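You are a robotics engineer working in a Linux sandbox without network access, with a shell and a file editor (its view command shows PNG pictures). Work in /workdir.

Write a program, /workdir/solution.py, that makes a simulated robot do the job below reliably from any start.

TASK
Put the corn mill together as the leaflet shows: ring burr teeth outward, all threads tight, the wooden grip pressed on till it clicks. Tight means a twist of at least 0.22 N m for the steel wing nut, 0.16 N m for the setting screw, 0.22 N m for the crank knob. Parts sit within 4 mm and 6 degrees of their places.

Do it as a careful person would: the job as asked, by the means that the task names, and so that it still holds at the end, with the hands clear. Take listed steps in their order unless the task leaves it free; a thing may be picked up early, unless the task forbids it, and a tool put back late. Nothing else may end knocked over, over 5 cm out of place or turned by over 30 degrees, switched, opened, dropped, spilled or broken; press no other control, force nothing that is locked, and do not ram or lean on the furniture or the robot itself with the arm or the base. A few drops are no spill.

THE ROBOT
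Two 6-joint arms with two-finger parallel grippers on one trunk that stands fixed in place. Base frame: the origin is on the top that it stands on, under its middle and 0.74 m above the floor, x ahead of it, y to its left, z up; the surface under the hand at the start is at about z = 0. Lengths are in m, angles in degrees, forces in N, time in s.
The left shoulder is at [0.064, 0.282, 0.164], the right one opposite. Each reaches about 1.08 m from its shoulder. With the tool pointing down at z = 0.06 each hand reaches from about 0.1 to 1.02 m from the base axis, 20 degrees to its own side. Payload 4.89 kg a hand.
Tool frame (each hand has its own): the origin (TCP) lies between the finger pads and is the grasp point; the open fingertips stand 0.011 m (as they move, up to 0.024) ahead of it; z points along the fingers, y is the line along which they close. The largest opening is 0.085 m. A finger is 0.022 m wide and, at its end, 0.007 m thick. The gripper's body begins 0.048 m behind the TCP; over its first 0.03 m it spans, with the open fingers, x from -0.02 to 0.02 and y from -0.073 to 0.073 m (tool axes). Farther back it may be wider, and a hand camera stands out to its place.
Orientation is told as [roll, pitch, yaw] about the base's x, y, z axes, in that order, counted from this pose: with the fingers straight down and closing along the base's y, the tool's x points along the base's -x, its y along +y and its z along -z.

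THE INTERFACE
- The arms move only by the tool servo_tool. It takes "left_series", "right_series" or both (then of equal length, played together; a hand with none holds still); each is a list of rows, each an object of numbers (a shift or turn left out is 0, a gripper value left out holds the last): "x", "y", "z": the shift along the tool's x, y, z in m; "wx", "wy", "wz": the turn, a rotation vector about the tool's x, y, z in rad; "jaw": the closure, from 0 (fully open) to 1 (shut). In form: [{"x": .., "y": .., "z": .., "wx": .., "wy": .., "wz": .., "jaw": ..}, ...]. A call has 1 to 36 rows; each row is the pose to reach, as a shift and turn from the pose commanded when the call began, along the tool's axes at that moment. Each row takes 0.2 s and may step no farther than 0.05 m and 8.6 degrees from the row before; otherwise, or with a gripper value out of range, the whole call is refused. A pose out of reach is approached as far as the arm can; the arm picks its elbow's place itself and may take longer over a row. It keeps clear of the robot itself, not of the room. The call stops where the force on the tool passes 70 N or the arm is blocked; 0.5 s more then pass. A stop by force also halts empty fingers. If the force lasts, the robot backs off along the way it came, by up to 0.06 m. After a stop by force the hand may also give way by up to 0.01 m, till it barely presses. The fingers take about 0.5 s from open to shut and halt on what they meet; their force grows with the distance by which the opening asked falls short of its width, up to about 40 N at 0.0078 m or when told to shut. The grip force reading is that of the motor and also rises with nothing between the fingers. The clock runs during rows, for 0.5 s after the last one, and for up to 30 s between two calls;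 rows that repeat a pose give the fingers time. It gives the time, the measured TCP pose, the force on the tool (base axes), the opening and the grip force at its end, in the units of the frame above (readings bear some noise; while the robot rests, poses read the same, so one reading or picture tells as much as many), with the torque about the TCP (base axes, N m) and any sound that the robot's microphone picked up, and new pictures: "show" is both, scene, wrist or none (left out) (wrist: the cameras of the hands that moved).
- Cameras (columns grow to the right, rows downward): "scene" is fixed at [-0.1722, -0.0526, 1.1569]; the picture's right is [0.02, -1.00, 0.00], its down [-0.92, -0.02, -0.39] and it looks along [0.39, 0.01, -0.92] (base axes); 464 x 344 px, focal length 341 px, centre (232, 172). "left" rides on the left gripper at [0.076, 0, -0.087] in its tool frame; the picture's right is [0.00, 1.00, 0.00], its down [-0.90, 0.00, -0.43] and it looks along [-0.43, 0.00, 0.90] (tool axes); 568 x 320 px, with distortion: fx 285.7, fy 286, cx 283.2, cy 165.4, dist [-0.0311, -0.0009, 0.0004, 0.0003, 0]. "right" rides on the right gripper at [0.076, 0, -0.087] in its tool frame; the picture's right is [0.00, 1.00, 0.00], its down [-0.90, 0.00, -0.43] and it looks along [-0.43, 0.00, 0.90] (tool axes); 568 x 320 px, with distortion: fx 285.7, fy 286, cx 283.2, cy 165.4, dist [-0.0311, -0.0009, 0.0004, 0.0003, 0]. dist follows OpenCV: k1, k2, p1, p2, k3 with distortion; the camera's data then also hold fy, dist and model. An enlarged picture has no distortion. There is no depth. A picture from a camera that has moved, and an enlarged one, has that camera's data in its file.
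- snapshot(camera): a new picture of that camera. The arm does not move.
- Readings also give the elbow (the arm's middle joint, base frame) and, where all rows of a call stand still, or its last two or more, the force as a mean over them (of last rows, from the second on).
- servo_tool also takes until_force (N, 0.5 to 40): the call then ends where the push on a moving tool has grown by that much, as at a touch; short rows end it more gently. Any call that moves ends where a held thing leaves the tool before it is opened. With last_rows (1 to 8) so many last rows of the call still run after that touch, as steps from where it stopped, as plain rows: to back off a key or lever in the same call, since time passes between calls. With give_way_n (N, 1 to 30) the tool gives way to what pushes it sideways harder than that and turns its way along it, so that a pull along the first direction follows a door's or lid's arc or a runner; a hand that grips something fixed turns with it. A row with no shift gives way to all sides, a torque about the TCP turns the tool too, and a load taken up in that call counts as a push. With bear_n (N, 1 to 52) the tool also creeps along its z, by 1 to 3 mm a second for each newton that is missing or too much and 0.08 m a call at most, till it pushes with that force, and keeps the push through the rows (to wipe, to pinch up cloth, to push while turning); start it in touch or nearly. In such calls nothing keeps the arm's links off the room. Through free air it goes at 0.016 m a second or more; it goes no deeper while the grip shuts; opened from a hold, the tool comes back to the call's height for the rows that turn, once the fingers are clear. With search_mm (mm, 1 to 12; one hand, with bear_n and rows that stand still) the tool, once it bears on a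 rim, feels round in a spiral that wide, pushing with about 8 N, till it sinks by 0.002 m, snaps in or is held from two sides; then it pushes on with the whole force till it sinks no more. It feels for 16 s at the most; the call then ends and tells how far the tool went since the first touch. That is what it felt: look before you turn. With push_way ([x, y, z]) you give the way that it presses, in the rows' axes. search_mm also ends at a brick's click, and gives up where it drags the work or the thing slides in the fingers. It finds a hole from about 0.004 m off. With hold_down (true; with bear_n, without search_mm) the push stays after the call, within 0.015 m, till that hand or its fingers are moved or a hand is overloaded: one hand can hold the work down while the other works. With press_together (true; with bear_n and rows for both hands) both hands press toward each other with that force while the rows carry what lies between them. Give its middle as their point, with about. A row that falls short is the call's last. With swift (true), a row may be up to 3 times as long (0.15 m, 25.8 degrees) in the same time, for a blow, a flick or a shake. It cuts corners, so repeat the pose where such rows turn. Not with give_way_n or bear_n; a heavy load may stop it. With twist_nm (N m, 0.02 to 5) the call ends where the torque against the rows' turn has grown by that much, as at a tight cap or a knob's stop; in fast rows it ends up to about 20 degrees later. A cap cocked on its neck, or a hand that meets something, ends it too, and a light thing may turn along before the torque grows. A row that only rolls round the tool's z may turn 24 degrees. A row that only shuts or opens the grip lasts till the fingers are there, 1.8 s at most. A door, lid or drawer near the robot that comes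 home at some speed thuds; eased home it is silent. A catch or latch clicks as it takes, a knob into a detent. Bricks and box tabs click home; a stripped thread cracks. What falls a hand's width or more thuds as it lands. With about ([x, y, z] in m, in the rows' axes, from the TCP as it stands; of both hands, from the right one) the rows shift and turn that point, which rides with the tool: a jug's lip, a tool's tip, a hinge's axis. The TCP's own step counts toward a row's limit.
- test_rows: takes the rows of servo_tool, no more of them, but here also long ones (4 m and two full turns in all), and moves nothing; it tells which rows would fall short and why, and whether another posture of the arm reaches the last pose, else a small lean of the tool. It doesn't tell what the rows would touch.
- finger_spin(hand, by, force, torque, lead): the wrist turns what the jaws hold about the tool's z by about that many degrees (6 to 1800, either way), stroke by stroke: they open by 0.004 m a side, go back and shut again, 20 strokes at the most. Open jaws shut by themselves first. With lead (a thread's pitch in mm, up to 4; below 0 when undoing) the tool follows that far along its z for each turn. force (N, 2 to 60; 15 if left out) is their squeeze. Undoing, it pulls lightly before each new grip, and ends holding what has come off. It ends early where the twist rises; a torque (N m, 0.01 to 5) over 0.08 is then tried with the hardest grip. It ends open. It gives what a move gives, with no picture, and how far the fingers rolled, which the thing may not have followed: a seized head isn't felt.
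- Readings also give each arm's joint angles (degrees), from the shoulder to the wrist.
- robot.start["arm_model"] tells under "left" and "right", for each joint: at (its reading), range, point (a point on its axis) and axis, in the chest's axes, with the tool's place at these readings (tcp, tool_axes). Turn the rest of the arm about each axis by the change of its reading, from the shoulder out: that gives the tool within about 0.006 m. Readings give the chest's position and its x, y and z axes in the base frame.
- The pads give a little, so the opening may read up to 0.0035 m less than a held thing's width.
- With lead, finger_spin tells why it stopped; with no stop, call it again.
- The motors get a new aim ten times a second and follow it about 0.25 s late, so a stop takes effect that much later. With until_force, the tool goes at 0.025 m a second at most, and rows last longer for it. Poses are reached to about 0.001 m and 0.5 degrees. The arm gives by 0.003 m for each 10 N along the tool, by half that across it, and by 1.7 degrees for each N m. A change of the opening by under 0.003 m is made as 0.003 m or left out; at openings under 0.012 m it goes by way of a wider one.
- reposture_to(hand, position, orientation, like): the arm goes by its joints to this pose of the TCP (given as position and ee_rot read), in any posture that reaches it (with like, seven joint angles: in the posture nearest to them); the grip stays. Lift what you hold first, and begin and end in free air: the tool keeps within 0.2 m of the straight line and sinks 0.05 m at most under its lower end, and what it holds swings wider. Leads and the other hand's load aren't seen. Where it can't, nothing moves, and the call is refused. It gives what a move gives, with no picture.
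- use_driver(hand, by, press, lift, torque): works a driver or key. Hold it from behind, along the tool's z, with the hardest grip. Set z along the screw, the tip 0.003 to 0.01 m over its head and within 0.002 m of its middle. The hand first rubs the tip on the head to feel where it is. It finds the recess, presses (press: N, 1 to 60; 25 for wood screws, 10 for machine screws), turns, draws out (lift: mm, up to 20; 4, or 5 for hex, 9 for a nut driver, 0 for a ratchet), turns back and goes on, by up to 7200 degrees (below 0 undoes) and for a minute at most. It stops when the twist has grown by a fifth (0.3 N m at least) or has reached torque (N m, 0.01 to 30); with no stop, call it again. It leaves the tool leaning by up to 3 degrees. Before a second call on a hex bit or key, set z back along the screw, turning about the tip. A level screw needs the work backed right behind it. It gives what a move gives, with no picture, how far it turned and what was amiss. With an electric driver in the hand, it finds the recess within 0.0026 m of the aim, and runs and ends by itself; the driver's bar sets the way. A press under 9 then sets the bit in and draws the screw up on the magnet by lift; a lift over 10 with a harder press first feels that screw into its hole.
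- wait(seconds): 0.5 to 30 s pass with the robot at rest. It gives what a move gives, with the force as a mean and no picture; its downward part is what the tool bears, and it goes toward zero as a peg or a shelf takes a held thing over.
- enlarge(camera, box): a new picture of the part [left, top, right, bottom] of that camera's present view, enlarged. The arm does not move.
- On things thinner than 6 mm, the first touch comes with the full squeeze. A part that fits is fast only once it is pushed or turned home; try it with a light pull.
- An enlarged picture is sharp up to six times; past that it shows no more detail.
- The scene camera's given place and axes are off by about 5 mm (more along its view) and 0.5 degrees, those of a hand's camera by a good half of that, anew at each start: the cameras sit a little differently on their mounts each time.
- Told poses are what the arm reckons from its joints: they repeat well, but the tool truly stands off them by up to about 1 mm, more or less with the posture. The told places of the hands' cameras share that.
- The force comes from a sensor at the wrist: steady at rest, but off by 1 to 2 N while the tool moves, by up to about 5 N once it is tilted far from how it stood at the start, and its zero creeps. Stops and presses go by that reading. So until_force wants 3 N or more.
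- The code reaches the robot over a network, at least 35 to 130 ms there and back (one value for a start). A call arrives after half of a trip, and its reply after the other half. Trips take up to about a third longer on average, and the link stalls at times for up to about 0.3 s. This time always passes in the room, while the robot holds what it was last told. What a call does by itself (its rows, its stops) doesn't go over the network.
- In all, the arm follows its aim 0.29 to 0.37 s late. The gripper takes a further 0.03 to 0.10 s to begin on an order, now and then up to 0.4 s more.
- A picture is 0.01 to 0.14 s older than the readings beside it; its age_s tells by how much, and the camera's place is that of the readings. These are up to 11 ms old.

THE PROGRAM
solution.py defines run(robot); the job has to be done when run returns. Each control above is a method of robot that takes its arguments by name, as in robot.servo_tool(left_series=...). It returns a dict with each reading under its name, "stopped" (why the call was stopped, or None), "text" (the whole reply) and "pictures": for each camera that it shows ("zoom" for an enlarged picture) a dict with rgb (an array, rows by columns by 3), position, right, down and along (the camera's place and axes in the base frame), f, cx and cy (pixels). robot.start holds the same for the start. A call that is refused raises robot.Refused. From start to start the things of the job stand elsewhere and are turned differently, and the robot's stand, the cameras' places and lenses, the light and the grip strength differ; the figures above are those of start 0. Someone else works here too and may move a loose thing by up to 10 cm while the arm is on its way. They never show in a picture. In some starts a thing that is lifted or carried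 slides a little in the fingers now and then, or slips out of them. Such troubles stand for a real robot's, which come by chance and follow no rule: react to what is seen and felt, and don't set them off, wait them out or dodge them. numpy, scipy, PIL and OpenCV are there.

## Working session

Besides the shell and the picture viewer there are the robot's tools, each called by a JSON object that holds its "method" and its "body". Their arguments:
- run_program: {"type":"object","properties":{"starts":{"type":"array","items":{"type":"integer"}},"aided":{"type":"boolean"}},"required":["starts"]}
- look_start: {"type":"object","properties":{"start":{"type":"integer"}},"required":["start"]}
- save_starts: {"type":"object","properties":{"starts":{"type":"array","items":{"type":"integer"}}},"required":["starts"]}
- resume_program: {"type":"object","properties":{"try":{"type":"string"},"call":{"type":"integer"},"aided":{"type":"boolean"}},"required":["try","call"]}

Start 0 reads:
time_s: 0.0
left_position: [0.5747, 0.299, 0.3891]
left_ee_rot: [0.0, 0.0, -0.1]
left_force: [0.1, 0.0, 0.0]
left_moment: [0.0, 0.01, 0.01]
left_grip_width: 0.0851
left_finger_force: 0.1
left_joint angles: [-1.5, 2.9, 0.0, 80.9, 83.8, 90.0, -1.6]
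left_elbow: [0.0819, 0.414, 0.589]
right_position: [0.4697, -0.0687, 0.4388]
right_ee_rot: [0.0, 0.0, -0.1]
right_force: [0.0, -0.1, 0.0]
right_moment: [0.02, 0.0, -0.01]
right_grip_width: 0.0851
right_finger_force: 0.0
right_joint angles: [26.2, 5.7, 0.0, 70.4, 76.1, 90.0, 26.3]
right_elbow: [0.095, -0.395, 0.5869]
chest position: [0.0001, 0.0001, 0.1642]
chest axes: [[1.0, -0.0004, 0.0], [0.0004, 1.0, 0.0], [0.0, 0.0, 1.0]]
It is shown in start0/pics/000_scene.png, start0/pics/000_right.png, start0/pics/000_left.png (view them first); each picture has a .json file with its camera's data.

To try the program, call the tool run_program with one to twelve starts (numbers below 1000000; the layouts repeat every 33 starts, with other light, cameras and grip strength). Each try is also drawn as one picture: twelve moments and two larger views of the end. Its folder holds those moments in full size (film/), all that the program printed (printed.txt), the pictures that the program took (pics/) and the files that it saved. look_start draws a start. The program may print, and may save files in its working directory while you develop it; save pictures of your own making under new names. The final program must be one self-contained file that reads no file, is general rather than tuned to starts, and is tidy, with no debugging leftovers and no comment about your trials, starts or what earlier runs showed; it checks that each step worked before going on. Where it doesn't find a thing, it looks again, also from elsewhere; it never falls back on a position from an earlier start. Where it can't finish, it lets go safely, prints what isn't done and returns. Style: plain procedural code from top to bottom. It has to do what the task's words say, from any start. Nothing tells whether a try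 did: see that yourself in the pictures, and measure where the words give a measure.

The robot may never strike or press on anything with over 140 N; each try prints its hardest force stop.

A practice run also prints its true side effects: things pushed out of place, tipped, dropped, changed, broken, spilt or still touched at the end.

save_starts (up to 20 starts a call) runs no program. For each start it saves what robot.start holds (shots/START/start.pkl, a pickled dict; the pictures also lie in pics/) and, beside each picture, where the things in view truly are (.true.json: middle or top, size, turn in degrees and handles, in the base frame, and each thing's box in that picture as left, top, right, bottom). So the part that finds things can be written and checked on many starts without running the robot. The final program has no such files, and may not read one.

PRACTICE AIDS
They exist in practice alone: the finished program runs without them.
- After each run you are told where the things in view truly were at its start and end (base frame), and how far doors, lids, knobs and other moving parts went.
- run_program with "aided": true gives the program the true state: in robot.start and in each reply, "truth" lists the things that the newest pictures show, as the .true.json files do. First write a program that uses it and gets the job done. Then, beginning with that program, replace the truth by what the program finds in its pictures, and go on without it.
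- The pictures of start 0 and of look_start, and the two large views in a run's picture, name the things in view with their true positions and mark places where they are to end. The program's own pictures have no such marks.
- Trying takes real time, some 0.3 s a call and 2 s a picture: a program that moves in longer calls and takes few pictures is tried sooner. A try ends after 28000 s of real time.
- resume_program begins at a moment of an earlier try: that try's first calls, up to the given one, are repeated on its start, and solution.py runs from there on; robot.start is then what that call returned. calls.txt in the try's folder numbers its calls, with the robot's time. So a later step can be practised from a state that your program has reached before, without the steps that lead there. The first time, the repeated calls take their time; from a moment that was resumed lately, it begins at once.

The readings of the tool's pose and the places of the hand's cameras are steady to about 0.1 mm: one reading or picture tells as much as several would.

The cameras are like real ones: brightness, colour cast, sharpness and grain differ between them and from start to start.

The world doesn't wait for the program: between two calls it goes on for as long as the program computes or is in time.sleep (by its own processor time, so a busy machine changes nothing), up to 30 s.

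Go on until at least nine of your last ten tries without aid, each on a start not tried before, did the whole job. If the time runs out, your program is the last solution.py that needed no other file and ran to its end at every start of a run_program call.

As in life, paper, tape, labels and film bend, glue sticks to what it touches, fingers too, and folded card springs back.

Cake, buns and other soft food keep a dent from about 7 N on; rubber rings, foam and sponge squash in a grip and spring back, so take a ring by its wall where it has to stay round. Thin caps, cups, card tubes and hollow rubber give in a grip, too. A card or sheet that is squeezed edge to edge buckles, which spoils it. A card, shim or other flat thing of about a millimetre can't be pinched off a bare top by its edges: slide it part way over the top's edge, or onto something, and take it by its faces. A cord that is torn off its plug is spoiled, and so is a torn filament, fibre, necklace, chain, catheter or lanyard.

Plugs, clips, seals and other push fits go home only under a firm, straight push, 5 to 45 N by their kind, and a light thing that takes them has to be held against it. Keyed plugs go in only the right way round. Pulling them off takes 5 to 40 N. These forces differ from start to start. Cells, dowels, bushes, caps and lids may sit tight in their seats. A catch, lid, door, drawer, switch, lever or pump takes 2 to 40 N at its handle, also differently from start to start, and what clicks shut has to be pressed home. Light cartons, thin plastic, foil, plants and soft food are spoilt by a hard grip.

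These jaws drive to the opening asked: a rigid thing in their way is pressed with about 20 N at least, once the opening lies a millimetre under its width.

```bash
cd /workdir; ls -laR . | head -50; cat start0/pics/*.json
```

```text
.:
total 16
drwxr-xr-x  4 agent agent 4096 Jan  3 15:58 .
drwxr-xr-x 22 root  root  4096 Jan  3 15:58 ..
drwxr-xr-x  2 agent agent 4096 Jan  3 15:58 pics
drwxr-xr-x  3 agent agent 4096 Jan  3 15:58 start0

./pics:
total 8
drwxr-xr-x 2 agent agent 4096 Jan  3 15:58 .
drwxr-xr-x 4 agent agent 4096 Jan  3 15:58 ..

./start0:
total 12
drwxr-xr-x 3 agent agent 4096 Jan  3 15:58 .
drwxr-xr-x 4 agent agent 4096 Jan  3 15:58 ..
drwxr-xr-x 2 agent agent 4096 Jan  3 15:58 pics

./start0/pics:
total 752
drwxr-xr-x 2 agent agent   4096 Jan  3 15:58 .
drwxr-xr-x 3 agent agent   4096 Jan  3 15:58 ..
-rw-r--r-- 1 agent agent    276 Jan  1  1970 000_left.json
-rw-r--r-- 1 agent agent 233490 Jan  1  1970 000_left.png
-rw-r--r-- 1 agent agent    275 Jan  1  1970 000_right.json
-rw-r--r-- 1 agent agent 243092 Jan  1  1970 000_right.png
-rw-r--r-- 1 agent agent    197 Jan  1  1970 000_scene.json
-rw-r--r-- 1 agent agent 263571 Jan  1  1970 000_scene.png
{"position": [0.4977, 0.2983, 0.4752], "right": [0.0018, 1.0, -0.0006], "down": [0.9019, -0.0013, 0.4319], "along": [0.4319, -0.0013, -0.9019], "f": 285.7, "cx": 283.2, "cy": 165.4, "fy": 286.0, "dist": [-0.0311, -0.0009, 0.0004, 0.0003, 0], "model": "radial", "age_s": 0.102}{"position": [0.3933, -0.0679, 0.5262], "right": [0.0011, 1.0, 0.0008], "down": [0.9022, -0.0013, 0.4314], "along": [0.4314, 0.0001, -0.9022], "f": 285.7, "cx": 283.2, "cy": 165.4, "fy": 286.0, "dist": [-0.0311, -0.0009, 0.0004, 0.0003, 0], "model": "radial", "age_s": 0.092}{"position": [-0.1722, -0.0526, 1.1569], "right": [0.02, -0.9998, 0.0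], "down": [-0.922, -0.0184, -0.3868], "along": [0.3867, 0.0077, -0.9222], "f": 340.8, "cx": 232.0, "cy": 172.0, "age_s": 0.094}
```

View /workdir/start0/pics/000_scene.png

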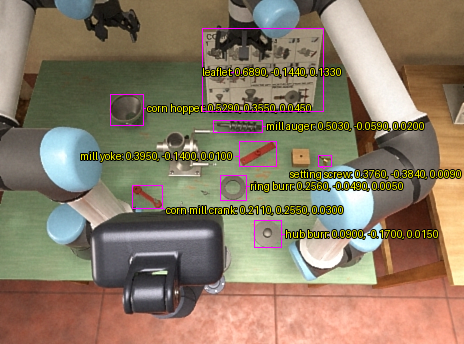

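View /workdir/start0/pics/000_right.png

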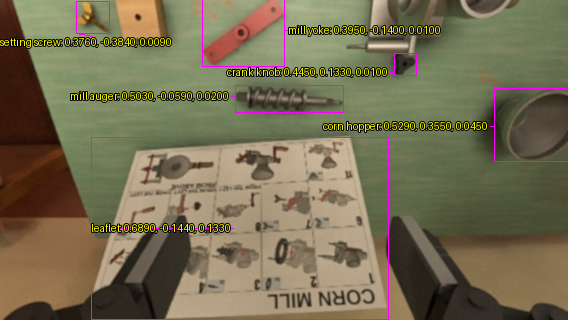

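View /workdir/start0/pics/000_left.png

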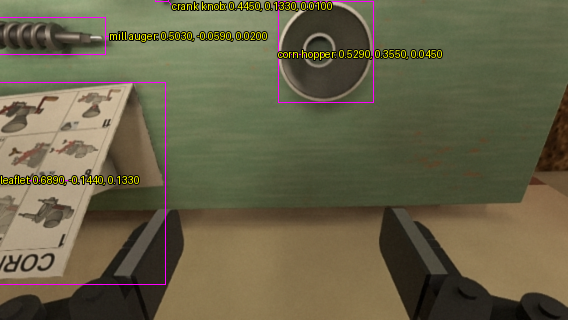

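{"method": "save_starts", "body": {"starts": [0,1,2,3,4,5,6,7,8,9,10,11,12,13,14,15,16,17,18,19]}}

```text
shots/0: start.pkl, pics/000_scene.true.json, pics/000_right.true.json, pics/000_left.true.json
shots/1: start.pkl, pics/000_scene.true.json, pics/000_right.true.json, pics/000_left.true.json
shots/2: start.pkl, pics/000_scene.true.json, pics/000_right.true.json, pics/000_left.true.json
shots/3: start.pkl, pics/000_scene.true.json, pics/000_right.true.json, pics/000_left.true.json
shots/4: start.pkl, pics/000_scene.true.json, pics/000_right.true.json, pics/000_left.true.json
shots/5: start.pkl, pics/000_scene.true.json, pics/000_right.true.json, pics/000_left.true.json
shots/6: start.pkl, pics/000_scene.true.json, pics/000_right.true.json, pics/000_left.true.json
shots/7: start.pkl, pics/000_scene.true.json, pics/000_right.true.json, pics/000_left.true.json
shots/8: start.pkl, pics/000_scene.true.json, pics/000_right.true.json, pics/000_left.true.json
shots/9: start.pkl, pics/000_scene.true.json, pics/000_right.true.json, pics/000_left.true.json
shots/10: start.pkl, pics/000_scene.true.json, pics/000_right.true.json, pics/000_left.true.json
shots/11: start.pkl, pics/000_scene.true.json, pics/000_right.true.json, pics/000_left.true.json
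shots/12: start.pkl, pics/000_scene.true.json, pics/000_right.true.json, pics/000_left.true.json
shots/13: start.pkl, pics/000_scene.true.json, pics/000_right.true.json, pics/000_left.true.json
shots/14: start.pkl, pics/000_scene.true.json, pics/000_right.true.json, pics/000_left.true.json
shots/15: start.pkl, pics/000_scene.true.json, pics/000_right.true.json, pics/000_left.true.json
shots/16: start.pkl, pics/000_scene.true.json, pics/000_right.true.json, pics/000_left.true.json
shots/17: start.pkl, pics/000_scene.true.json, pics/000_right.true.json, pics/000_left.true.json
shots/18: start.pkl, pics/000_scene.true.json, pics/000_right.true.json, pics/000_left.true.json
shots/19: start.pkl, pics/000_scene.true.json, pics/000_right.true.json, pics/000_left.true.json
```

```bash
cd /workdir; ls -R shots | head -30; cat shots/0/pics/*scene.true.json; nproc; free -g; python3 -c "import cv2,scipy,numpy,sys;print(cv2.__version__,scipy.__version__,numpy.__version__,sys.version)"; pip list 2>/dev/null
```

```text
shots:
0
1
10
11
12
13
14
15
16
17
18
19
2
3
4
5
6
7
8
9

shots/0:
pics
start.pkl

shots/0/pics:
000_left.json
000_left.png
000_left.true.json
{"time_s": 0.0, "things": [{"name": "ring burr", "centre": [0.256, -0.049, 0.005], "size": [0.092, 0.092, 0.009], "yaw": 62.0, "tilt": 0, "foot_top_z": [0.0, 0.009], "box": [220, 175, 246, 200]}, {"name": "mill auger", "centre": [0.503, -0.059, 0.02], "size": [0.041, 0.041, 0.189], "yaw": -3.0, "tilt": 90, "foot_top_z": [-0.003, 0.043], "box": [213, 120, 262, 132]}, {"name": "hub burr", "centre": [0.09, -0.17, 0.015], "size": [0.092, 0.092, 0.029], "yaw": 20.0, "tilt": 0, "foot_top_z": [0.0, 0.029], "box": [254, 220, 281, 247]}, {"name": "mill yoke", "centre": [0.395, -0.14, 0.01], "size": [0.028, 0.148, 0.019], "yaw": 33.0, "tilt":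 0, "foot_top_z": [0.0, 0.019], "box": [239, 141, 276, 166]}, {"name": "corn mill crank", "centre": [0.211, 0.255, 0.03], "size": [0.125, 0.032, 0.06], "yaw": 57.0, "tilt": 0, "foot_top_z": [0.0, 0.06], "box": [132, 185, 162, 208]}, {"name": "corn hopper", "centre": [0.529, 0.355, 0.045], "size": [0.12, 0.12, 0.09], "yaw": 99.0, "tilt": 0, "foot_top_z": [0.0, 0.09], "box": [110, 94, 143, 125]}, {"name": "setting screw", "centre": [0.376, -0.384, 0.009], "size": [0.04, 0.017, 0.048], "yaw": -38.0, "tilt": 90, "foot_top_z": [0.0, 0.017], "box": [318, 155, 331, 166]}, {"name": "crank knob", "centre": [0.445, 0.133, 0.01], "size": [0.033, 0.036, 0.02], "yaw": -18.0, "tilt": 0, "foot_top_z": [0.0, 0.02]}, {"name": "leaflet", "centre": [0.689, -0.144, 0.133], "size": [0.42, 0.193, 0.265], "yaw": -86.0, "tilt": 0, "foot_top_z": [0.0, 0.265], "box": [202, 28, 323, 111]}]}2
               total        used        free      shared  buff/cache   available
Mem:               3           0           3           0           0           3
Swap:              0           0           0
4.12.0 1.16.1 2.3.5 3.13.15 (main, Aug  5 2026, 12:25:43) [GCC 15.3.0]
```

```bash
cd /workdir; cat > summ.py <<'E'
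import json,glob,pickle
for s in range(20):
    th={}
    for c in ['scene','left','right']:
        for t in json.load(open(f'shots/{s}/pics/000_{c}.true.json'))['things']:
            th[t['name']]=t
    print('start',s)
    for n,t in sorted(th.items()):
        print('   ',n,t['centre'],t['size'],t['yaw'],t['tilt'],{k:v for k,v in t.items() if k not in('name','centre','size','yaw','tilt','box','foot_top_z')})
E
python3 summ.py | head -120; python3 -c "
import pickle
d=pickle.load(open('shots/0/start.pkl','rb'))
for k,v in d.items():
    if k!='pictures': print(k,v)
print({k:list(v.keys()) for k,v in d['pictures'].items()})
"
```

```text
start 0
    corn hopper [0.529, 0.355, 0.045] [0.12, 0.12, 0.09] 99.0 0 {}
    corn mill crank [0.211, 0.255, 0.03] [0.125, 0.032, 0.06] 57.0 0 {}
    crank knob [0.445, 0.133, 0.01] [0.033, 0.036, 0.02] -18.0 0 {}
    hub burr [0.09, -0.17, 0.015] [0.092, 0.092, 0.029] 20.0 0 {}
    leaflet [0.689, -0.144, 0.133] [0.42, 0.193, 0.265] -86.0 0 {}
    mill auger [0.503, -0.059, 0.02] [0.041, 0.041, 0.189] -3.0 90 {}
    mill yoke [0.395, -0.14, 0.01] [0.028, 0.148, 0.019] 33.0 0 {}
    ring burr [0.256, -0.049, 0.005] [0.092, 0.092, 0.009] 62.0 0 {}
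    setting screw [0.376, -0.384, 0.009] [0.04, 0.017, 0.048] -38.0 90 {}
start 1
    corn hopper [0.53, 0.305, 0.045] [0.12, 0.12, 0.09] 65.0 0 {}
    corn mill crank [0.117, 0.204, 0.03] [0.125, 0.032, 0.06] -123.0 0 {}
    crank grip [0.353, 0.183, 0.015] [0.029, 0.029, 0.071] -2.0 90 {}
    crank knob [0.375, 0.261, 0.01] [0.033, 0.036, 0.02] -70.0 0 {}
    hub burr [0.222, -0.421, 0.015] [0.092, 0.092, 0.029] -121.0 0 {}
    leaflet [0.681, -0.186, 0.133] [0.42, 0.193, 0.265] -87.0 0 {}
    mill auger [0.504, -0.244, 0.02] [0.041, 0.041, 0.189] 19.0 90 {}
    mill yoke [0.149, 0.024, 0.01] [0.028, 0.148, 0.019] 20.0 0 {}
    ring burr [0.367, -0.13, 0.005] [0.092, 0.092, 0.009] 148.0 0 {}
    screw block [0.399, -0.408, 0.018] [0.06, 0.06, 0.036] -88.0 0 {}
    setting screw [0.252, -0.167, 0.009] [0.04, 0.017, 0.048] -152.0 90 {}
    steel wing nut [0.553, 0.108, 0.009] [0.034, 0.015, 0.018] 37.0 0 {}
start 2
    corn hopper [0.305, 0.235, 0.045] [0.12, 0.12, 0.09] 109.0 0 {}
    corn mill crank [0.146, 0.075, 0.03] [0.125, 0.032, 0.06] 174.0 0 {}
    crank grip [0.433, 0.326, 0.015] [0.029, 0.029, 0.071] 65.0 90 {}
    crank knob [0.253, 0.439, 0.01] [0.033, 0.036, 0.02] 37.0 0 {}
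    hub burr [0.29, -0.263, 0.015] [0.092, 0.092, 0.029] 178.0 0 {}
    mill auger [0.459, -0.174, 0.02] [0.041, 0.041, 0.189] -11.0 90 {}
    mill yoke [0.222, -0.08, 0.01] [0.028, 0.148, 0.019] 176.0 0 {}
    ring burr [0.494, 0.026, 0.005] [0.092, 0.092, 0.009] -23.0 0 {}
    setting screw [0.189, -0.331, 0.009] [0.04, 0.017, 0.048] -64.0 90 {}
    steel wing nut [0.322, -0.056, 0.009] [0.034, 0.015, 0.018] 44.0 0 {}
start 3
    corn hopper [0.331, 0.287, 0.045] [0.12, 0.12, 0.09] 53.0 0 {}
    corn mill crank [0.505, 0.191, 0.03] [0.125, 0.032, 0.06] 46.0 0 {}
    crank grip [0.338, 0.567, 0.015] [0.029, 0.029, 0.071] 129.0 90 {}
    crank knob [0.217, 0.115, 0.01] [0.033, 0.036, 0.02] -30.0 0 {}
    hub burr [0.223, -0.246, 0.015] [0.092, 0.092, 0.029] -176.0 0 {}
    leaflet [0.691, -0.114, 0.133] [0.42, 0.193, 0.265] -88.0 0 {}
    mill auger [0.513, -0.073, 0.02] [0.041, 0.041, 0.189] -7.0 90 {}
    mill yoke [0.41, -0.124, 0.01] [0.028, 0.148, 0.019] -1.0 0 {}
    ring burr [0.126, -0.08, 0.005] [0.092, 0.092, 0.009] -63.0 0 {}
    setting screw [0.319, -0.129, 0.009] [0.04, 0.017, 0.048] -127.0 90 {}
    steel wing nut [0.303, -0.008, 0.009] [0.034, 0.015, 0.018] -152.0 0 {}
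start 4
    corn hopper [0.446, 0.398, 0.045] [0.12, 0.12, 0.09] 90.0 0 {}
    corn mill crank [0.124, 0.152, 0.03] [0.125, 0.032, 0.06] 78.0 0 {}
    crank grip [0.416, 0.252, 0.015] [0.029, 0.029, 0.071] -92.0 90 {}
    crank knob [0.362, 0.204, 0.01] [0.033, 0.036, 0.02] 99.0 0 {}
    hub burr [0.123, -0.131, 0.015] [0.092, 0.092, 0.029] -115.0 0 {}
    leaflet [0.667, -0.094, 0.133] [0.42, 0.193, 0.265] -95.0 0 {}
    mill auger [0.405, -0.104, 0.02] [0.041, 0.041, 0.189] 28.0 90 {}
    mill yoke [0.482, -0.329, 0.01] [0.028, 0.148, 0.019] -22.0 0 {}
    ring burr [0.255, 0.262, 0.005] [0.092, 0.092, 0.009] -145.0 0 {}
    setting screw [0.351, -0.338, 0.008] [0.04, 0.017, 0.048] 39.0 90 {}
    steel wing nut [0.505, 0.033, 0.009] [0.034, 0.015, 0.018] -104.0 0 {}
start 5
    corn hopper [0.351, 0.276, 0.045] [0.12, 0.12, 0.09] -99.0 0 {}
    corn mill crank [0.48, 0.119, 0.03] [0.125, 0.032, 0.06] 115.0 0 {}
    crank grip [0.397, 0.462, 0.015] [0.029, 0.029, 0.071] 87.0 90 {}
    crank knob [0.233, 0.234, 0.01] [0.033, 0.036, 0.02] -47.0 0 {}
    hub burr [0.171, -0.299, 0.015] [0.092, 0.092, 0.029] -45.0 0 {}
    leaflet [0.665, -0.254, 0.133] [0.42, 0.193, 0.265] -89.0 0 {}
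    mill auger [0.431, -0.22, 0.02] [0.041, 0.041, 0.189] 7.0 90 {}
    mill yoke [0.338, -0.426, 0.01] [0.028, 0.148, 0.019] -81.0 0 {}
    ring burr [0.196, -0.111, 0.005] [0.092, 0.092, 0.009] 151.0 0 {}
    screw block [0.346, -0.349, 0.018] [0.06, 0.06, 0.036] -91.0 0 {}
    setting screw [0.352, -0.153, 0.009] [0.04, 0.017, 0.048] -89.0 90 {}
    steel wing nut [0.52, -0.026, 0.009] [0.034, 0.015, 0.018] 179.0 0 {}
start 6
    corn hopper [0.416, 0.16, 0.045] [0.12, 0.12, 0.09] 167.0 0 {}
    corn mill crank [0.45, 0.282, 0.03] [0.125, 0.032, 0.06] -15.0 0 {}
    crank grip [0.318, 0.373, 0.015] [0.029, 0.029, 0.071] -44.0 90 {}
    crank knob [0.192, 0.187, 0.01] [0.033, 0.036, 0.02] 153.0 0 {}
    hub burr [0.08, -0.257, 0.015] [0.092, 0.092, 0.029] 40.0 0 {}
    leaflet [0.666, -0.218, 0.133] [0.42, 0.193, 0.265] -95.0 0 {}
    mill auger [0.428, -0.243, 0.02] [0.041, 0.041, 0.189] 0.0 90 {}
    mill yoke [0.503, -0.145, 0.01] [0.028, 0.148, 0.019] -169.0 0 {}
    ring burr [0.301, -0.164, 0.005] [0.092, 0.092, 0.009] -177.0 0 {}
    screw block [0.366, -0.427, 0.018] [0.06, 0.06, 0.036] -90.0 0 {}
    setting screw [0.247, -0.432, 0.009] [0.04, 0.017, 0.048] 121.0 90 {}
    steel wing nut [0.461, 0.039, 0.009] [0.034, 0.015, 0.018] 126.0 0 {}
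start 7
    corn hopper [0.446, 0.202, 0.045] [0.12, 0.12, 0.09] 50.0 0 {}
    corn mill crank [0.138, -0.04, 0.03] [0.125, 0.032, 0.06] 58.0 0 {}
    crank grip [0.509, 0.335, 0.015] [0.029, 0.029, 0.071] 170.0 90 {}
    crank knob [0.153, 0.106, 0.01] [0.033, 0.036, 0.02] 7.0 0 {}
    hub burr [0.134, -0.283, 0.015] [0.092, 0.092, 0.029] -97.0 0 {}
    leaflet [0.668, -0.317, 0.133] [0.42, 0.193, 0.265] -91.0 0 {}
    mill auger [0.503, -0.18, 0.02] [0.041, 0.041, 0.189] -1.0 90 {}
    mill yoke [0.505, 0.074, 0.01] [0.028, 0.148, 0.019] -98.0 0 {}
    ring burr [0.372, -0.312, 0.005] [0.092, 0.092, 0.009] -176.0 0 {}
    setting screw [0.375, -0.147, 0.009] [0.04, 0.017, 0.048] 0.0 90 {}
    steel wing nut [0.241, -0.125, 0.009] [0.034, 0.015, 0.018] 95.0 0 {}
start 8
    corn hopper [0.319, 0.178, 0.045] [0.12, 0.12, 0.09] 85.0 0 {}
    corn mill crank [0.169, 0.174, 0.03] [0.125, 0.032, 0.06] 59.0 0 {}
    crank grip [0.224, -0.096, 0.015] [0.029, 0.029, 0.071] -60.0 90 {}
    crank knob [0.347, 0.375, 0.01] [0.033, 0.036, 0.02] 63.0 0 {}
    hub burr [0.063, -0.19, 0.015] [0.092, 0.092, 0.029] 75.0 0 {}
    leaflet [0.705, -0.345, 0.133] [0.42, 0.193, 0.265] -91.0 0 {}
    mill auger [0.496, -0.38, 0.02] [0.041, 0.041, 0.189] 24.0 90 {}
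    mill yoke [0.516, -0.103, 0.01] [0.028, 0.148, 0.019] 105.0 0 {}
    ring burr [0.223, -0.243, 0.005] [0.092, 0.092, 0.009] -58.0 0 {}
    screw block [0.406, -0.508, 0.018] [0.06, 0.06, 0.036] -83.0 0 {}
    setting screw [0.318, -0.433, 0.009] [0.04, 0.017, 0.048] 114.0 90 {}
    steel wing nut [0.386, -0.219, 0.009] [0.034, 0.015, 0.018] 139.0 0 {}
start 9
    corn hopper [0.422, 0.276, 0.045] [0.12, 0.12, 0.09] 131.0 0 {}
    corn mill crank [0.134, 0.202, 0.03] [0.125, 0.032, 0.06] -4.0 0 {}
    crank grip [0.29, 0.391, 0.015] [0.029, 0.029, 0.071] 152.0 90 {}
    crank knob [0.484, 0.031, 0.01] [0.033, 0.036, 0.02] -32.0 0 {}
    hub burr [0.244, -0.31, 0.015] [0.092, 0.092, 0.029] 165.0 0 {}
    leaflet [0.669, -0.234, 0.133] [0.42, 0.193, 0.265] -91.0 0 {}
    mill auger [0.482, -0.198, 0.02] [0.041, 0.041, 0.189] 9.0 90 {}
    mill yoke [0.39, -0.25, 0.01] [0.028, 0.148, 0.019] 35.0 0 {}
    ring burr [0.222, -0.081, 0.005] [0.092, 0.092, 0.009] 151.0 0 {}
    screw block [0.437, -0.393, 0.018] [0.06, 0.06, 0.036] -69.0 0 {}
stopped None
text time_s: 0.0
left_position: [0.5747, 0.299, 0.3891]
left_ee_rot: [0.0, 0.0, -0.1]
left_force: [0.1, 0.0, 0.0]
left_moment: [0.0, 0.01, 0.01]
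left_grip_width: 0.0851
left_finger_force: 0.1
left_joint angles: [-1.5, 2.9, 0.0, 80.9, 83.8, 90.0, -1.6]
left_elbow: [0.0819, 0.414, 0.589]
right_position: [0.4697, -0.0687, 0.4388]
right_ee_rot: [0.0, 0.0, -0.1]
right_force: [0.0, -0.1, 0.0]
right_moment: [0.02, 0.0, -0.01]
right_grip_width: 0.0851
right_finger_force: 0.0
right_joint angles: [26.2, 5.7, 0.0, 70.4, 76.1, 90.0, 26.3]
right_elbow: [0.095, -0.395, 0.5869]
chest position: [0.0001, 0.0001, 0.1642]
chest axes: [[1.0, -0.0004, 0.0], [0.0004, 1.0, 0.0], [0.0, 0.0, 1.0]]
time_s 0.0
left_position [0.5747, 0.299, 0.3891]
left_ee_rot [0.0, 0.0, -0.1]
left_force [0.1, 0.0, 0.0]
left_moment [0.0, 0.01, 0.01]
left_grip_width 0.0851
left_finger_force 0.1
left_joint angles [-1.5, 2.9, 0.0, 80.9, 83.8, 90.0, -1.6]
left_elbow [0.0819, 0.414, 0.589]
right_position [0.4697, -0.0687, 0.4388]
right_ee_rot [0.0, 0.0, -0.1]
right_force [0.0, -0.1, 0.0]
right_moment [0.02, 0.0, -0.01]
right_grip_width 0.0851
right_finger_force 0.0
right_joint angles [26.2, 5.7, 0.0, 70.4, 76.1, 90.0, 26.3]
right_elbow [0.095, -0.395, 0.5869]
chest position [0.0001, 0.0001, 0.1642]
chest axes [[1.0, -0.0004, 0.0], [0.0004, 1.0, 0.0], [0.0, 0.0, 1.0]]
arm_model {'left': {'at': [-1.53, 2.85, 0.01, 80.94, 83.84, 89.96, -1.6], 'range': [[-170.0, 170.0], [-95.0, 112.0], [0.0, 0.0], [2.0, 164.0], [-66.0, 273.0], [-170.0, 170.0], [-175.0, 175.0]], 'point': [[0.06, 0.42, 0.0], [0.0637, 0.282, 0.0], [0.0637, 0.282, 0.0], [0.0813, 0.4136, 0.4245], [0.4709, 0.4239, 0.4669], [0.4743, 0.297, 0.4669], [0.5743, 0.2996, 0.367]], 'axis': [[0.0, 0.0, -1.0], [-0.0266, 0.9996, 0.0], [0.0, 0.0, 0.0], [-0.0266, 0.9996, 0.0], [0.0266, -0.9996, 0.0], [0.9996, 0.0266, 0.0008], [-0.0008, 0.0007, 1.0]], 'slides': [False, False, False, False, False, False, False], 'tcp': [0.5744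, 0.2995, 0.2249], 'tool_axes': [[-1.0, 0.0013, -0.0008], [0.0013, 1.0, -0.0007], [0.0008, -0.0007, -1.0]]}, 'right': {'at': [26.24, 5.73, 0.0, 70.39, 76.13, 90.0, 26.28], 'range': [[-170.0, 170.0], [-95.0, 112.0], [0.0, 0.0], [2.0, 164.0], [-66.0, 273.0], [-170.0, 170.0], [-175.0, 175.0]], 'point': [[0.06, -0.42, 0.0], [-0.001, -0.2962, 0.0], [-0.001, -0.2962, 0.0], [0.095, -0.3949, 0.4229], [0.4363, -0.2267, 0.5169], [0.3802, -0.1128, 0.5169], [0.4699, -0.0685, 0.417]], 'axis': [[0.0, 0.0, 1.0], [-0.4422, 0.8969, 0.0], [0.0, 0.0, 0.0], [-0.4422, 0.8969, 0.0], [0.4422, -0.8969, 0.0], [-0.8969, -0.4422, -0.0001], [0.0001, 0.0001, -1.0]], 'slides': [False, False, False, False, False, False, False], 'tcp': [0.4699, -0.0685, 0.2749], 'tool_axes': [[-1.0, 0.0006, -0.0001], [0.0006, 1.0, 0.0001], [0.0001, 0.0001, -1.0]]}}
{'scene': ['position', 'right', 'down', 'along', 'f', 'cx', 'cy', 'age_s', 'rgb'], 'right': ['position', 'right', 'down', 'along', 'f', 'cx', 'cy', 'fy', 'dist', 'model', 'age_s', 'rgb'], 'left': ['position', 'right', 'down', 'along', 'f', 'cx', 'cy', 'fy', 'dist', 'model', 'age_s', 'rgb']}
```

```bash
cd /workdir; python3 -c "
import cv2,numpy as np
ims=[cv2.imread(f'shots/{s}/pics/000_scene.png') for s in range(20)]
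for k in range(2):
    g=np.vstack([np.hstack(ims[k*9+r*3:k*9+r*3+3]) for r in range(3)])
    cv2.imwrite(f'm{k}.png',g)
"
```

```text
(no output)
```

View /workdir/m0.png

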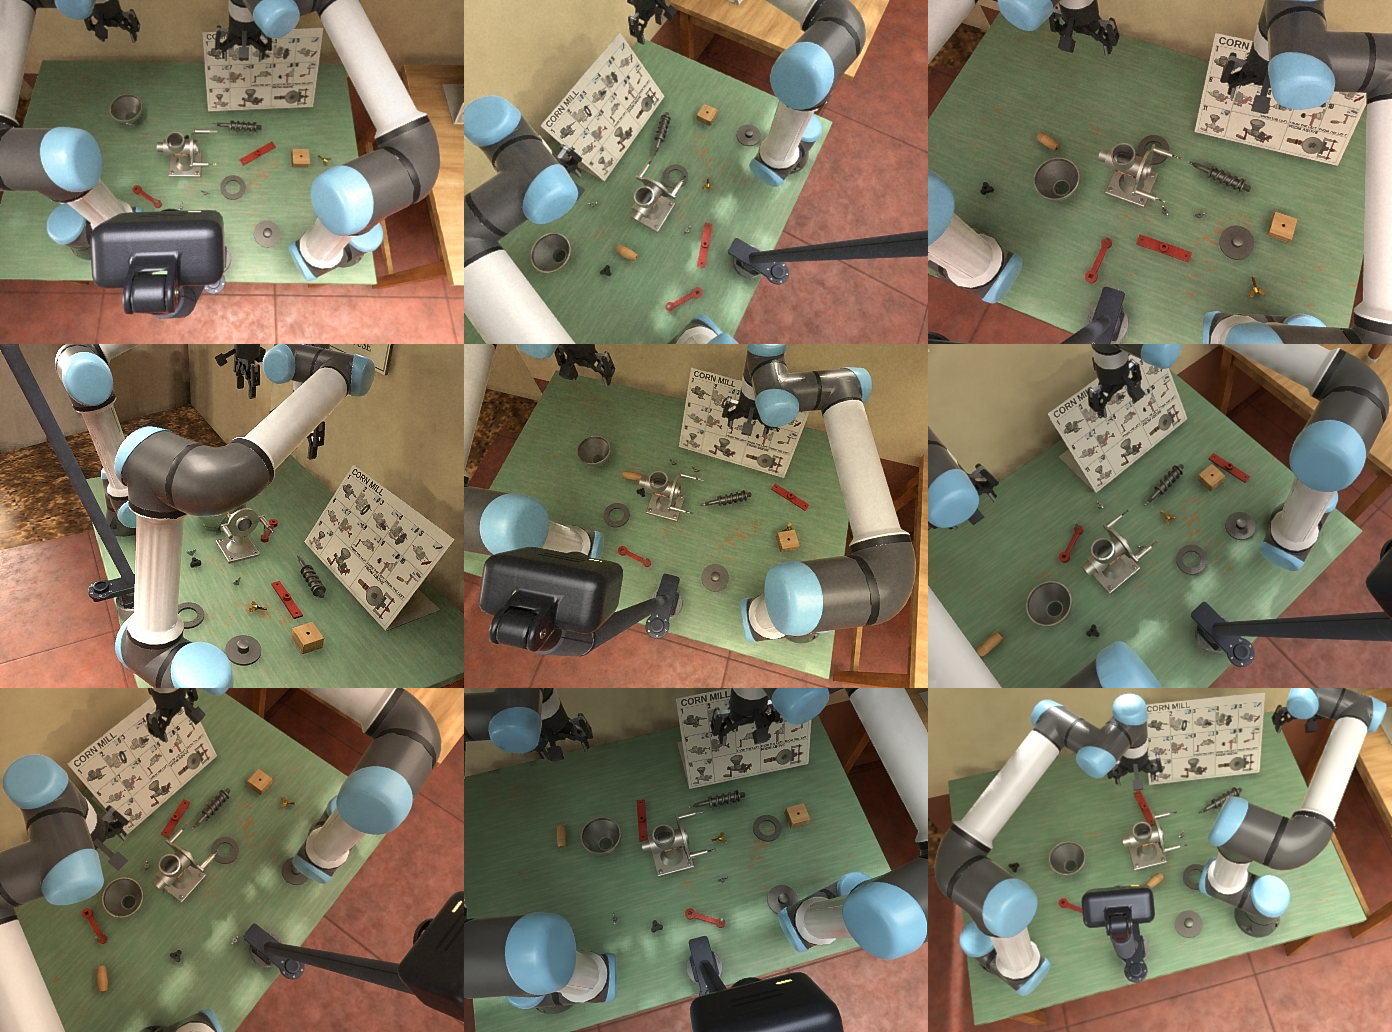

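```bash
mkdir -p /workdir/dev; cd /workdir; cat > dev/base0.py <<'E'
import numpy as np, cv2, json, pickle
from scipy.spatial.transform import Rotation as Rot
R0=np.diag([-1.,1.,-1.])
S={}
def rot_of(e): return Rot.from_euler('xyz',e,degrees=True).as_matrix()@R0
def eul_of(R): return Rot.from_matrix(R@R0).as_euler('xyz',degrees=True)
def pose(h):
    r=S['r']; return np.array(r[h+'_position']),rot_of(r[h+'_ee_rot'])
def rows_to(h,p,R,jaw=None,step=0.045,ang=8.0):
    p0,Ra=pose(h)
    d=Ra.T@(np.array(p)-p0); w=Rot.from_matrix(Ra.T@R).as_rotvec()
    n=int(max(1,np.ceil(np.linalg.norm(d)/step),np.ceil(np.degrees(np.linalg.norm(w))/ang)))
    rows=[]
    for i in range(1,n+1):
        r=dict(zip(['x','y','z','wx','wy','wz'],map(float,np.r_[d,w]*i/n)))
        if jaw is not None: r['jaw']=jaw
        rows.append(r)
    return rows
def go(robot,h,p,R,jaw=None,**k):
    rows=rows_to(h,p,R,jaw)
    r=robot.servo_tool(**{h+'_series':rows+[rows[-1]]},**k); S['r']=r
    if r['stopped']: print('STOP',r['stopped'])
    return r
def look_R(along,yaw_x):
    pass
E
cat dev/base0.py > solution.py; cat >> solution.py <<'E'
def run(robot):
    S['r']=robot.start
    r=go(robot,'right',[0.50,-0.144,0.27],rot_of([0,-25,0]))
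    print(r['text'])
    p=robot.snapshot(camera='right')
    print(p['text'], p.keys())
    for y0,y1 in ((0,110),(70,180),(140,250)):
        for x0 in (90,190,290):
            z=robot.enlarge(camera='right',box=[x0,y0,x0+190,y1])
    print(z['text'],{k:(v if k!='rgb' else v.shape) for k,v in z['pictures']['zoom'].items()})
    print(robot.start.get('truth'))
E
```

```text
(no output)
```

{"method": "run_program", "body": {"starts": [0], "aided": true}}

```text
start 0: the program ran to its end; ended at 2 s after 11 calls; force stops 0; side effects: none; picture: runs/002_start0/film.png
truly, at the start (base frame, m): ring burr middle [0.256, -0.049, 0.005], turned 62.0 degrees; mill auger middle [0.503, -0.059, 0.02], turned -3.0 degrees; hub burr middle [0.09, -0.17, 0.015], turned 20.0 degrees; mill yoke middle [0.395, -0.14, 0.01], turned 33.0 degrees; corn mill crank middle [0.211, 0.255, 0.03], turned 57.0 degrees; corn hopper middle [0.529, 0.355, 0.045], turned 99.0 degrees; setting screw middle [0.376, -0.384, 0.009], turned -38.0 degrees; crank knob middle [0.445, 0.133, 0.01], turned -18.0 degrees; leaflet middle [0.689, -0.144, 0.133], turned -86.0 degrees
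truly, at the end (base frame, m): ring burr middle [0.256, -0.049, 0.005], turned 62.0 degrees; mill auger middle [0.503, -0.059, 0.02], turned -3.0 degrees; hub burr middle [0.09, -0.17, 0.015], turned 20.0 degrees; mill yoke middle [0.395, -0.14, 0.01], turned 33.0 degrees; corn mill crank middle [0.211, 0.255, 0.03], turned 57.0 degrees; corn hopper middle [0.529, 0.355, 0.045], turned 99.0 degrees; setting screw middle [0.376, -0.384, 0.009], turned -38.0 degrees; crank knob middle [0.445, 0.133, 0.01], turned -18.0 degrees; leaflet middle [0.689, -0.144, 0.133], turned -86.0 degrees; screw block middle [0.373, -0.296, 0.018], turned -89.0 degrees
time_s: 1.9
left_position: [0.5746, 0.2994, 0.389]
left_ee_rot: [0.0, -0.1, -0.1]
left_force: [0.1, 0.1, 0.1]
left_moment: [-0.01, 0.01, 0.0]
left_grip_width: 0.0851
left_finger_force: 0.1
left_joint angles: [-1.5, 2.9, 0.0, 81.0, 83.9, 90.0, -1.6]
left_elbow: [0.081, 0.4141, 0.589]
right_position: [0.5001, -0.1436, 0.2699]
right_ee_rot: [0.1, -25.0, 0.0]
right_force: [0.6, -1.3, -2.5]
right_moment: [0.17, -0.07, 0.08]
right_grip_width: 0.0851
right_finger_force: 0.0
right_joint angles: [21.3, -5.9, 0.0, 116.4, 134.1, 98.7, 19.4]
right_elbow: [0.017, -0.4291, 0.587]
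right joints allow a turn about the tool's z of: [150.0, -190.0]
chest position: [0.0001, 0.0001, 0.1642]
chest axes: [[1.0, 0.0, 0.0], [0.0, 1.0, 0.0], [0.0, 0.0, 1.0]]
taken dict_keys(['stopped', 'text', 'taken', 'truth', 'pictures'])
2.85 times; it has an f, cx and cy of its own {'position': array([ 0.3938, -0.1432,  0.3167]), 'right': array([-7.0e-04,  1.0e+00,  2.3e-03]), 'down': array([ 0.6352, -0.0012,  0.7724]), 'along': array([ 0.7724,  0.002 , -0.6352]), 'f': 815.3, 'cx': -11.7, 'cy': 73.7, 'age_s': 0.075, 'rgb': (319, 568, 3)}
[{'name': 'ring burr', 'centre': [0.256, -0.049, 0.005], 'size': [0.092, 0.092, 0.009], 'yaw': 62.0, 'tilt': 0, 'foot_top_z': [0.0, 0.009]}, {'name': 'mill auger', 'centre': [0.503, -0.059, 0.02], 'size': [0.041, 0.041, 0.189], 'yaw': -3.0, 'tilt': 90, 'foot_top_z': [-0.003, 0.043]}, {'name': 'hub burr', 'centre': [0.09, -0.17, 0.015], 'size': [0.092, 0.092, 0.029], 'yaw': 20.0, 'tilt': 0, 'foot_top_z': [0.0, 0.029]}, {'name': 'mill yoke', 'centre': [0.395, -0.14, 0.01], 'size': [0.028, 0.148, 0.019], 'yaw': 33.0, 'tilt': 0, 'foot_top_z': [0.0, 0.019]}, {'name': 'corn mill crank', 'centre': [0.211, 0.255, 0.03], 'size': [0.125, 0.032, 0.06], 'yaw': 57.0, 'tilt': 0, 'foot_top_z': [0.0, 0.06]}, {'name': 'corn hopper', 'centre': [0.529, 0.355, 0.045], 'size': [0.12, 0.12, 0.09], 'yaw': 99.0, 'tilt': 0, 'foot_top_z': [0.0, 0.09]}, {'name': 'setting screw', 'centre': [0.376, -0.384, 0.009], 'size': [0.04, 0.017, 0.048], 'yaw': -38.0, 'tilt': 90, 'foot_top_z': [0.0, 0.017]}, {'name': 'crank knob', 'centre': [0.445, 0.133, 0.01], 'size': [0.033, 0.036, 0.02], 'yaw': -18.0, 'tilt': 0, 'foot_top_z': [0.0, 0.02]}, {'name': 'leaflet', 'centre': [0.689, -0.144, 0.133], 'size': [0.42, 0.193, 0.265], 'yaw': -86.0, 'tilt': 0, 'foot_top_z': [0.0, 0.265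]}]
```

```bash
cd /workdir; ls -R runs/002_start0; cat runs/002_start0/calls.txt
```

```text
runs/002_start0:
calls.txt
film
film.png
pics
printed.txt
solution.py

runs/002_start0/film:
00_0s.png
01_0s.png
02_0s.png
03_0s.png
04_0s.png
05_0s.png
06_2s.png
07_2s.png
08_2s.png
09_2s.png
10_2s.png
11_2s.png

runs/002_start0/pics:
000_left.json
000_left.png
000_right.json
000_right.png
000_scene.json
000_scene.png
002_right.json
002_right.png
003_zoom.json
003_zoom.png
004_zoom.json
004_zoom.png
005_zoom.json
005_zoom.png
006_zoom.json
006_zoom.png
007_zoom.json
007_zoom.png
008_zoom.json
008_zoom.png
009_zoom.json
009_zoom.png
010_zoom.json
010_zoom.png
011_zoom.json
011_zoom.png
1 1.9 s servo_tool
2 1.9 s snapshot
3 2.0 s enlarge
4 2.0 s enlarge
5 2.1 s enlarge
6 2.1 s enlarge
7 2.2 s enlarge
8 2.2 s enlarge
9 2.2 s enlarge
10 2.3 s enlarge
11 2.4 s enlarge
```

View /workdir/runs/002_start0/pics/002_right.png

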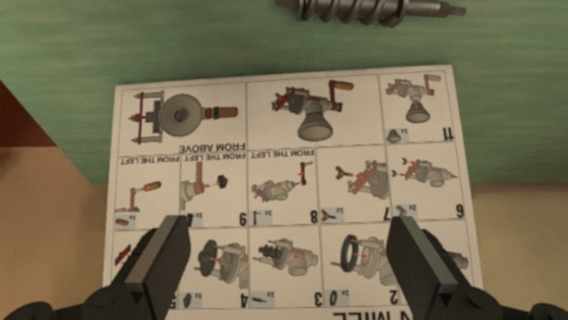

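View /workdir/runs/002_start0/film.png

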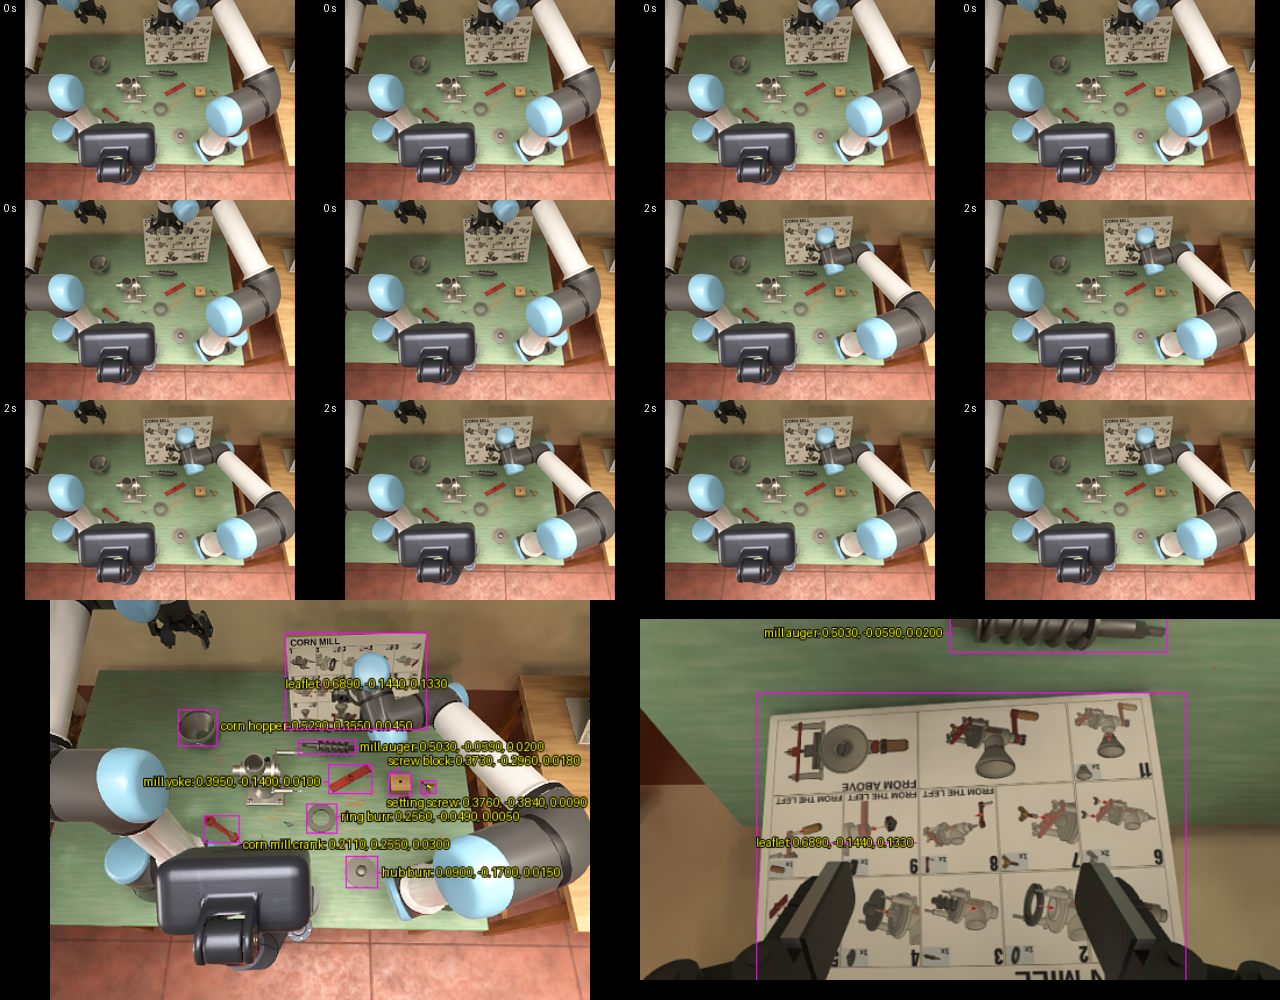

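```bash
cd /workdir; cat dev/base0.py > solution.py; cat >> solution.py <<'E'
def run(robot):
    S['r']=robot.start
    r=go(robot,'right',[0.53,-0.144,0.38],rot_of([0,-38,0]))
    p=robot.snapshot(camera='right')
    c=p['pictures']['right']
    ims=[]
    yaw=np.radians(4)
    ex=np.array([np.cos(yaw),np.sin(yaw),0]); ey=np.array([-np.sin(yaw),np.cos(yaw),0])
    o=np.array([0.689,-0.144,0])
    def P(u,v): # u from left 0..1, v from the top 0..1
        return o+ey*(0.21-0.42*u)+ex*(0.0965-0.193*v)*1.0+np.array([0,0,0.265*(1-v)])
    for v in (0.24,0.53,0.83):
        for u in (0.1,0.3,0.5,0.7,0.9):
            d=P(u,v)-c['position']; z=d@c['along']
            x=c['cx']+c['f']*(d@c['right'])/z; y=c['cy']+c['f']*(d@c['down'])/z
            h=c['f']*0.06/z
            box=[int(max(0,x-h*1.2)),int(max(0,y-h)),int(min(568,x+h*1.2)),int(min(320,y+h))]
            zz=robot.enlarge(camera='right',box=box)
            print(box,zz['pictures']['zoom']['rgb'].shape)
E
```

```text
(no output)
```

{"method": "run_program", "body": {"starts": [0], "aided": true}}

```text
start 0: the program ran to its end; ended at 3 s after 17 calls; force stops 0; side effects: none; picture: runs/003_start0/film.png
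truly, at the start (base frame, m): ring burr middle [0.256, -0.049, 0.005], turned 62.0 degrees; mill auger middle [0.503, -0.059, 0.02], turned -3.0 degrees; hub burr middle [0.09, -0.17, 0.015], turned 20.0 degrees; mill yoke middle [0.395, -0.14, 0.01], turned 33.0 degrees; corn mill crank middle [0.211, 0.255, 0.03], turned 57.0 degrees; corn hopper middle [0.529, 0.355, 0.045], turned 99.0 degrees; setting screw middle [0.376, -0.384, 0.009], turned -38.0 degrees; crank knob middle [0.445, 0.133, 0.01], turned -18.0 degrees; leaflet middle [0.689, -0.144, 0.133], turned -86.0 degrees
truly, at the end (base frame, m): ring burr middle [0.256, -0.049, 0.005], turned 62.0 degrees; mill auger middle [0.503, -0.059, 0.02], turned -3.0 degrees; hub burr middle [0.09, -0.17, 0.015], turned 20.0 degrees; mill yoke middle [0.395, -0.14, 0.01], turned 33.0 degrees; corn mill crank middle [0.211, 0.255, 0.03], turned 57.0 degrees; corn hopper middle [0.529, 0.355, 0.045], turned 99.0 degrees; setting screw middle [0.376, -0.384, 0.009], turned -38.0 degrees; crank knob middle [0.445, 0.133, 0.01], turned -18.0 degrees; leaflet middle [0.689, -0.144, 0.133], turned -86.0 degrees; screw block middle [0.373, -0.296, 0.018], turned -89.0 degrees
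[358, 88, 470, 181] (319, 568, 3)
[293, 91, 403, 182] (319, 568, 3)
[230, 94, 339, 184] (319, 568, 3)
[168, 96, 276, 186] (319, 568, 3)
[108, 99, 214, 187] (319, 568, 3)
[359, 9, 475, 106] (319, 568, 3)
[291, 13, 406, 109] (319, 568, 3)
[225, 17, 338, 111] (319, 568, 3)
[161, 21, 272, 114] (319, 568, 3)
[98, 25, 208, 117] (319, 568, 3)
[359, 0, 481, 21] (319, 568, 3)
[288, 0, 408, 25] (319, 568, 3)
[219, 0, 337, 29] (319, 568, 3)
[152, 0, 269, 33] (319, 568, 3)
[87, 0, 202, 37] (319, 568, 3)
```

```bash
cd /workdir; python3 -c "
import cv2,numpy as np
ims=[cv2.rotate(cv2.imread(f'runs/003_start0/pics/{i:03d}_zoom.png'),cv2.ROTATE_180) for i in range(3,13)]
ims=[cv2.convertScaleAbs(i,alpha=1.5) for i in ims]
g=np.vstack([np.hstack(ims[0:3]),np.hstack(ims[3:6])]); cv2.imwrite('m0.png',g)
g=np.vstack([np.hstack(ims[6:8]),np.hstack(ims[8:10])]); cv2.imwrite('m1.png',g)
"
```

```text
(no output)
```

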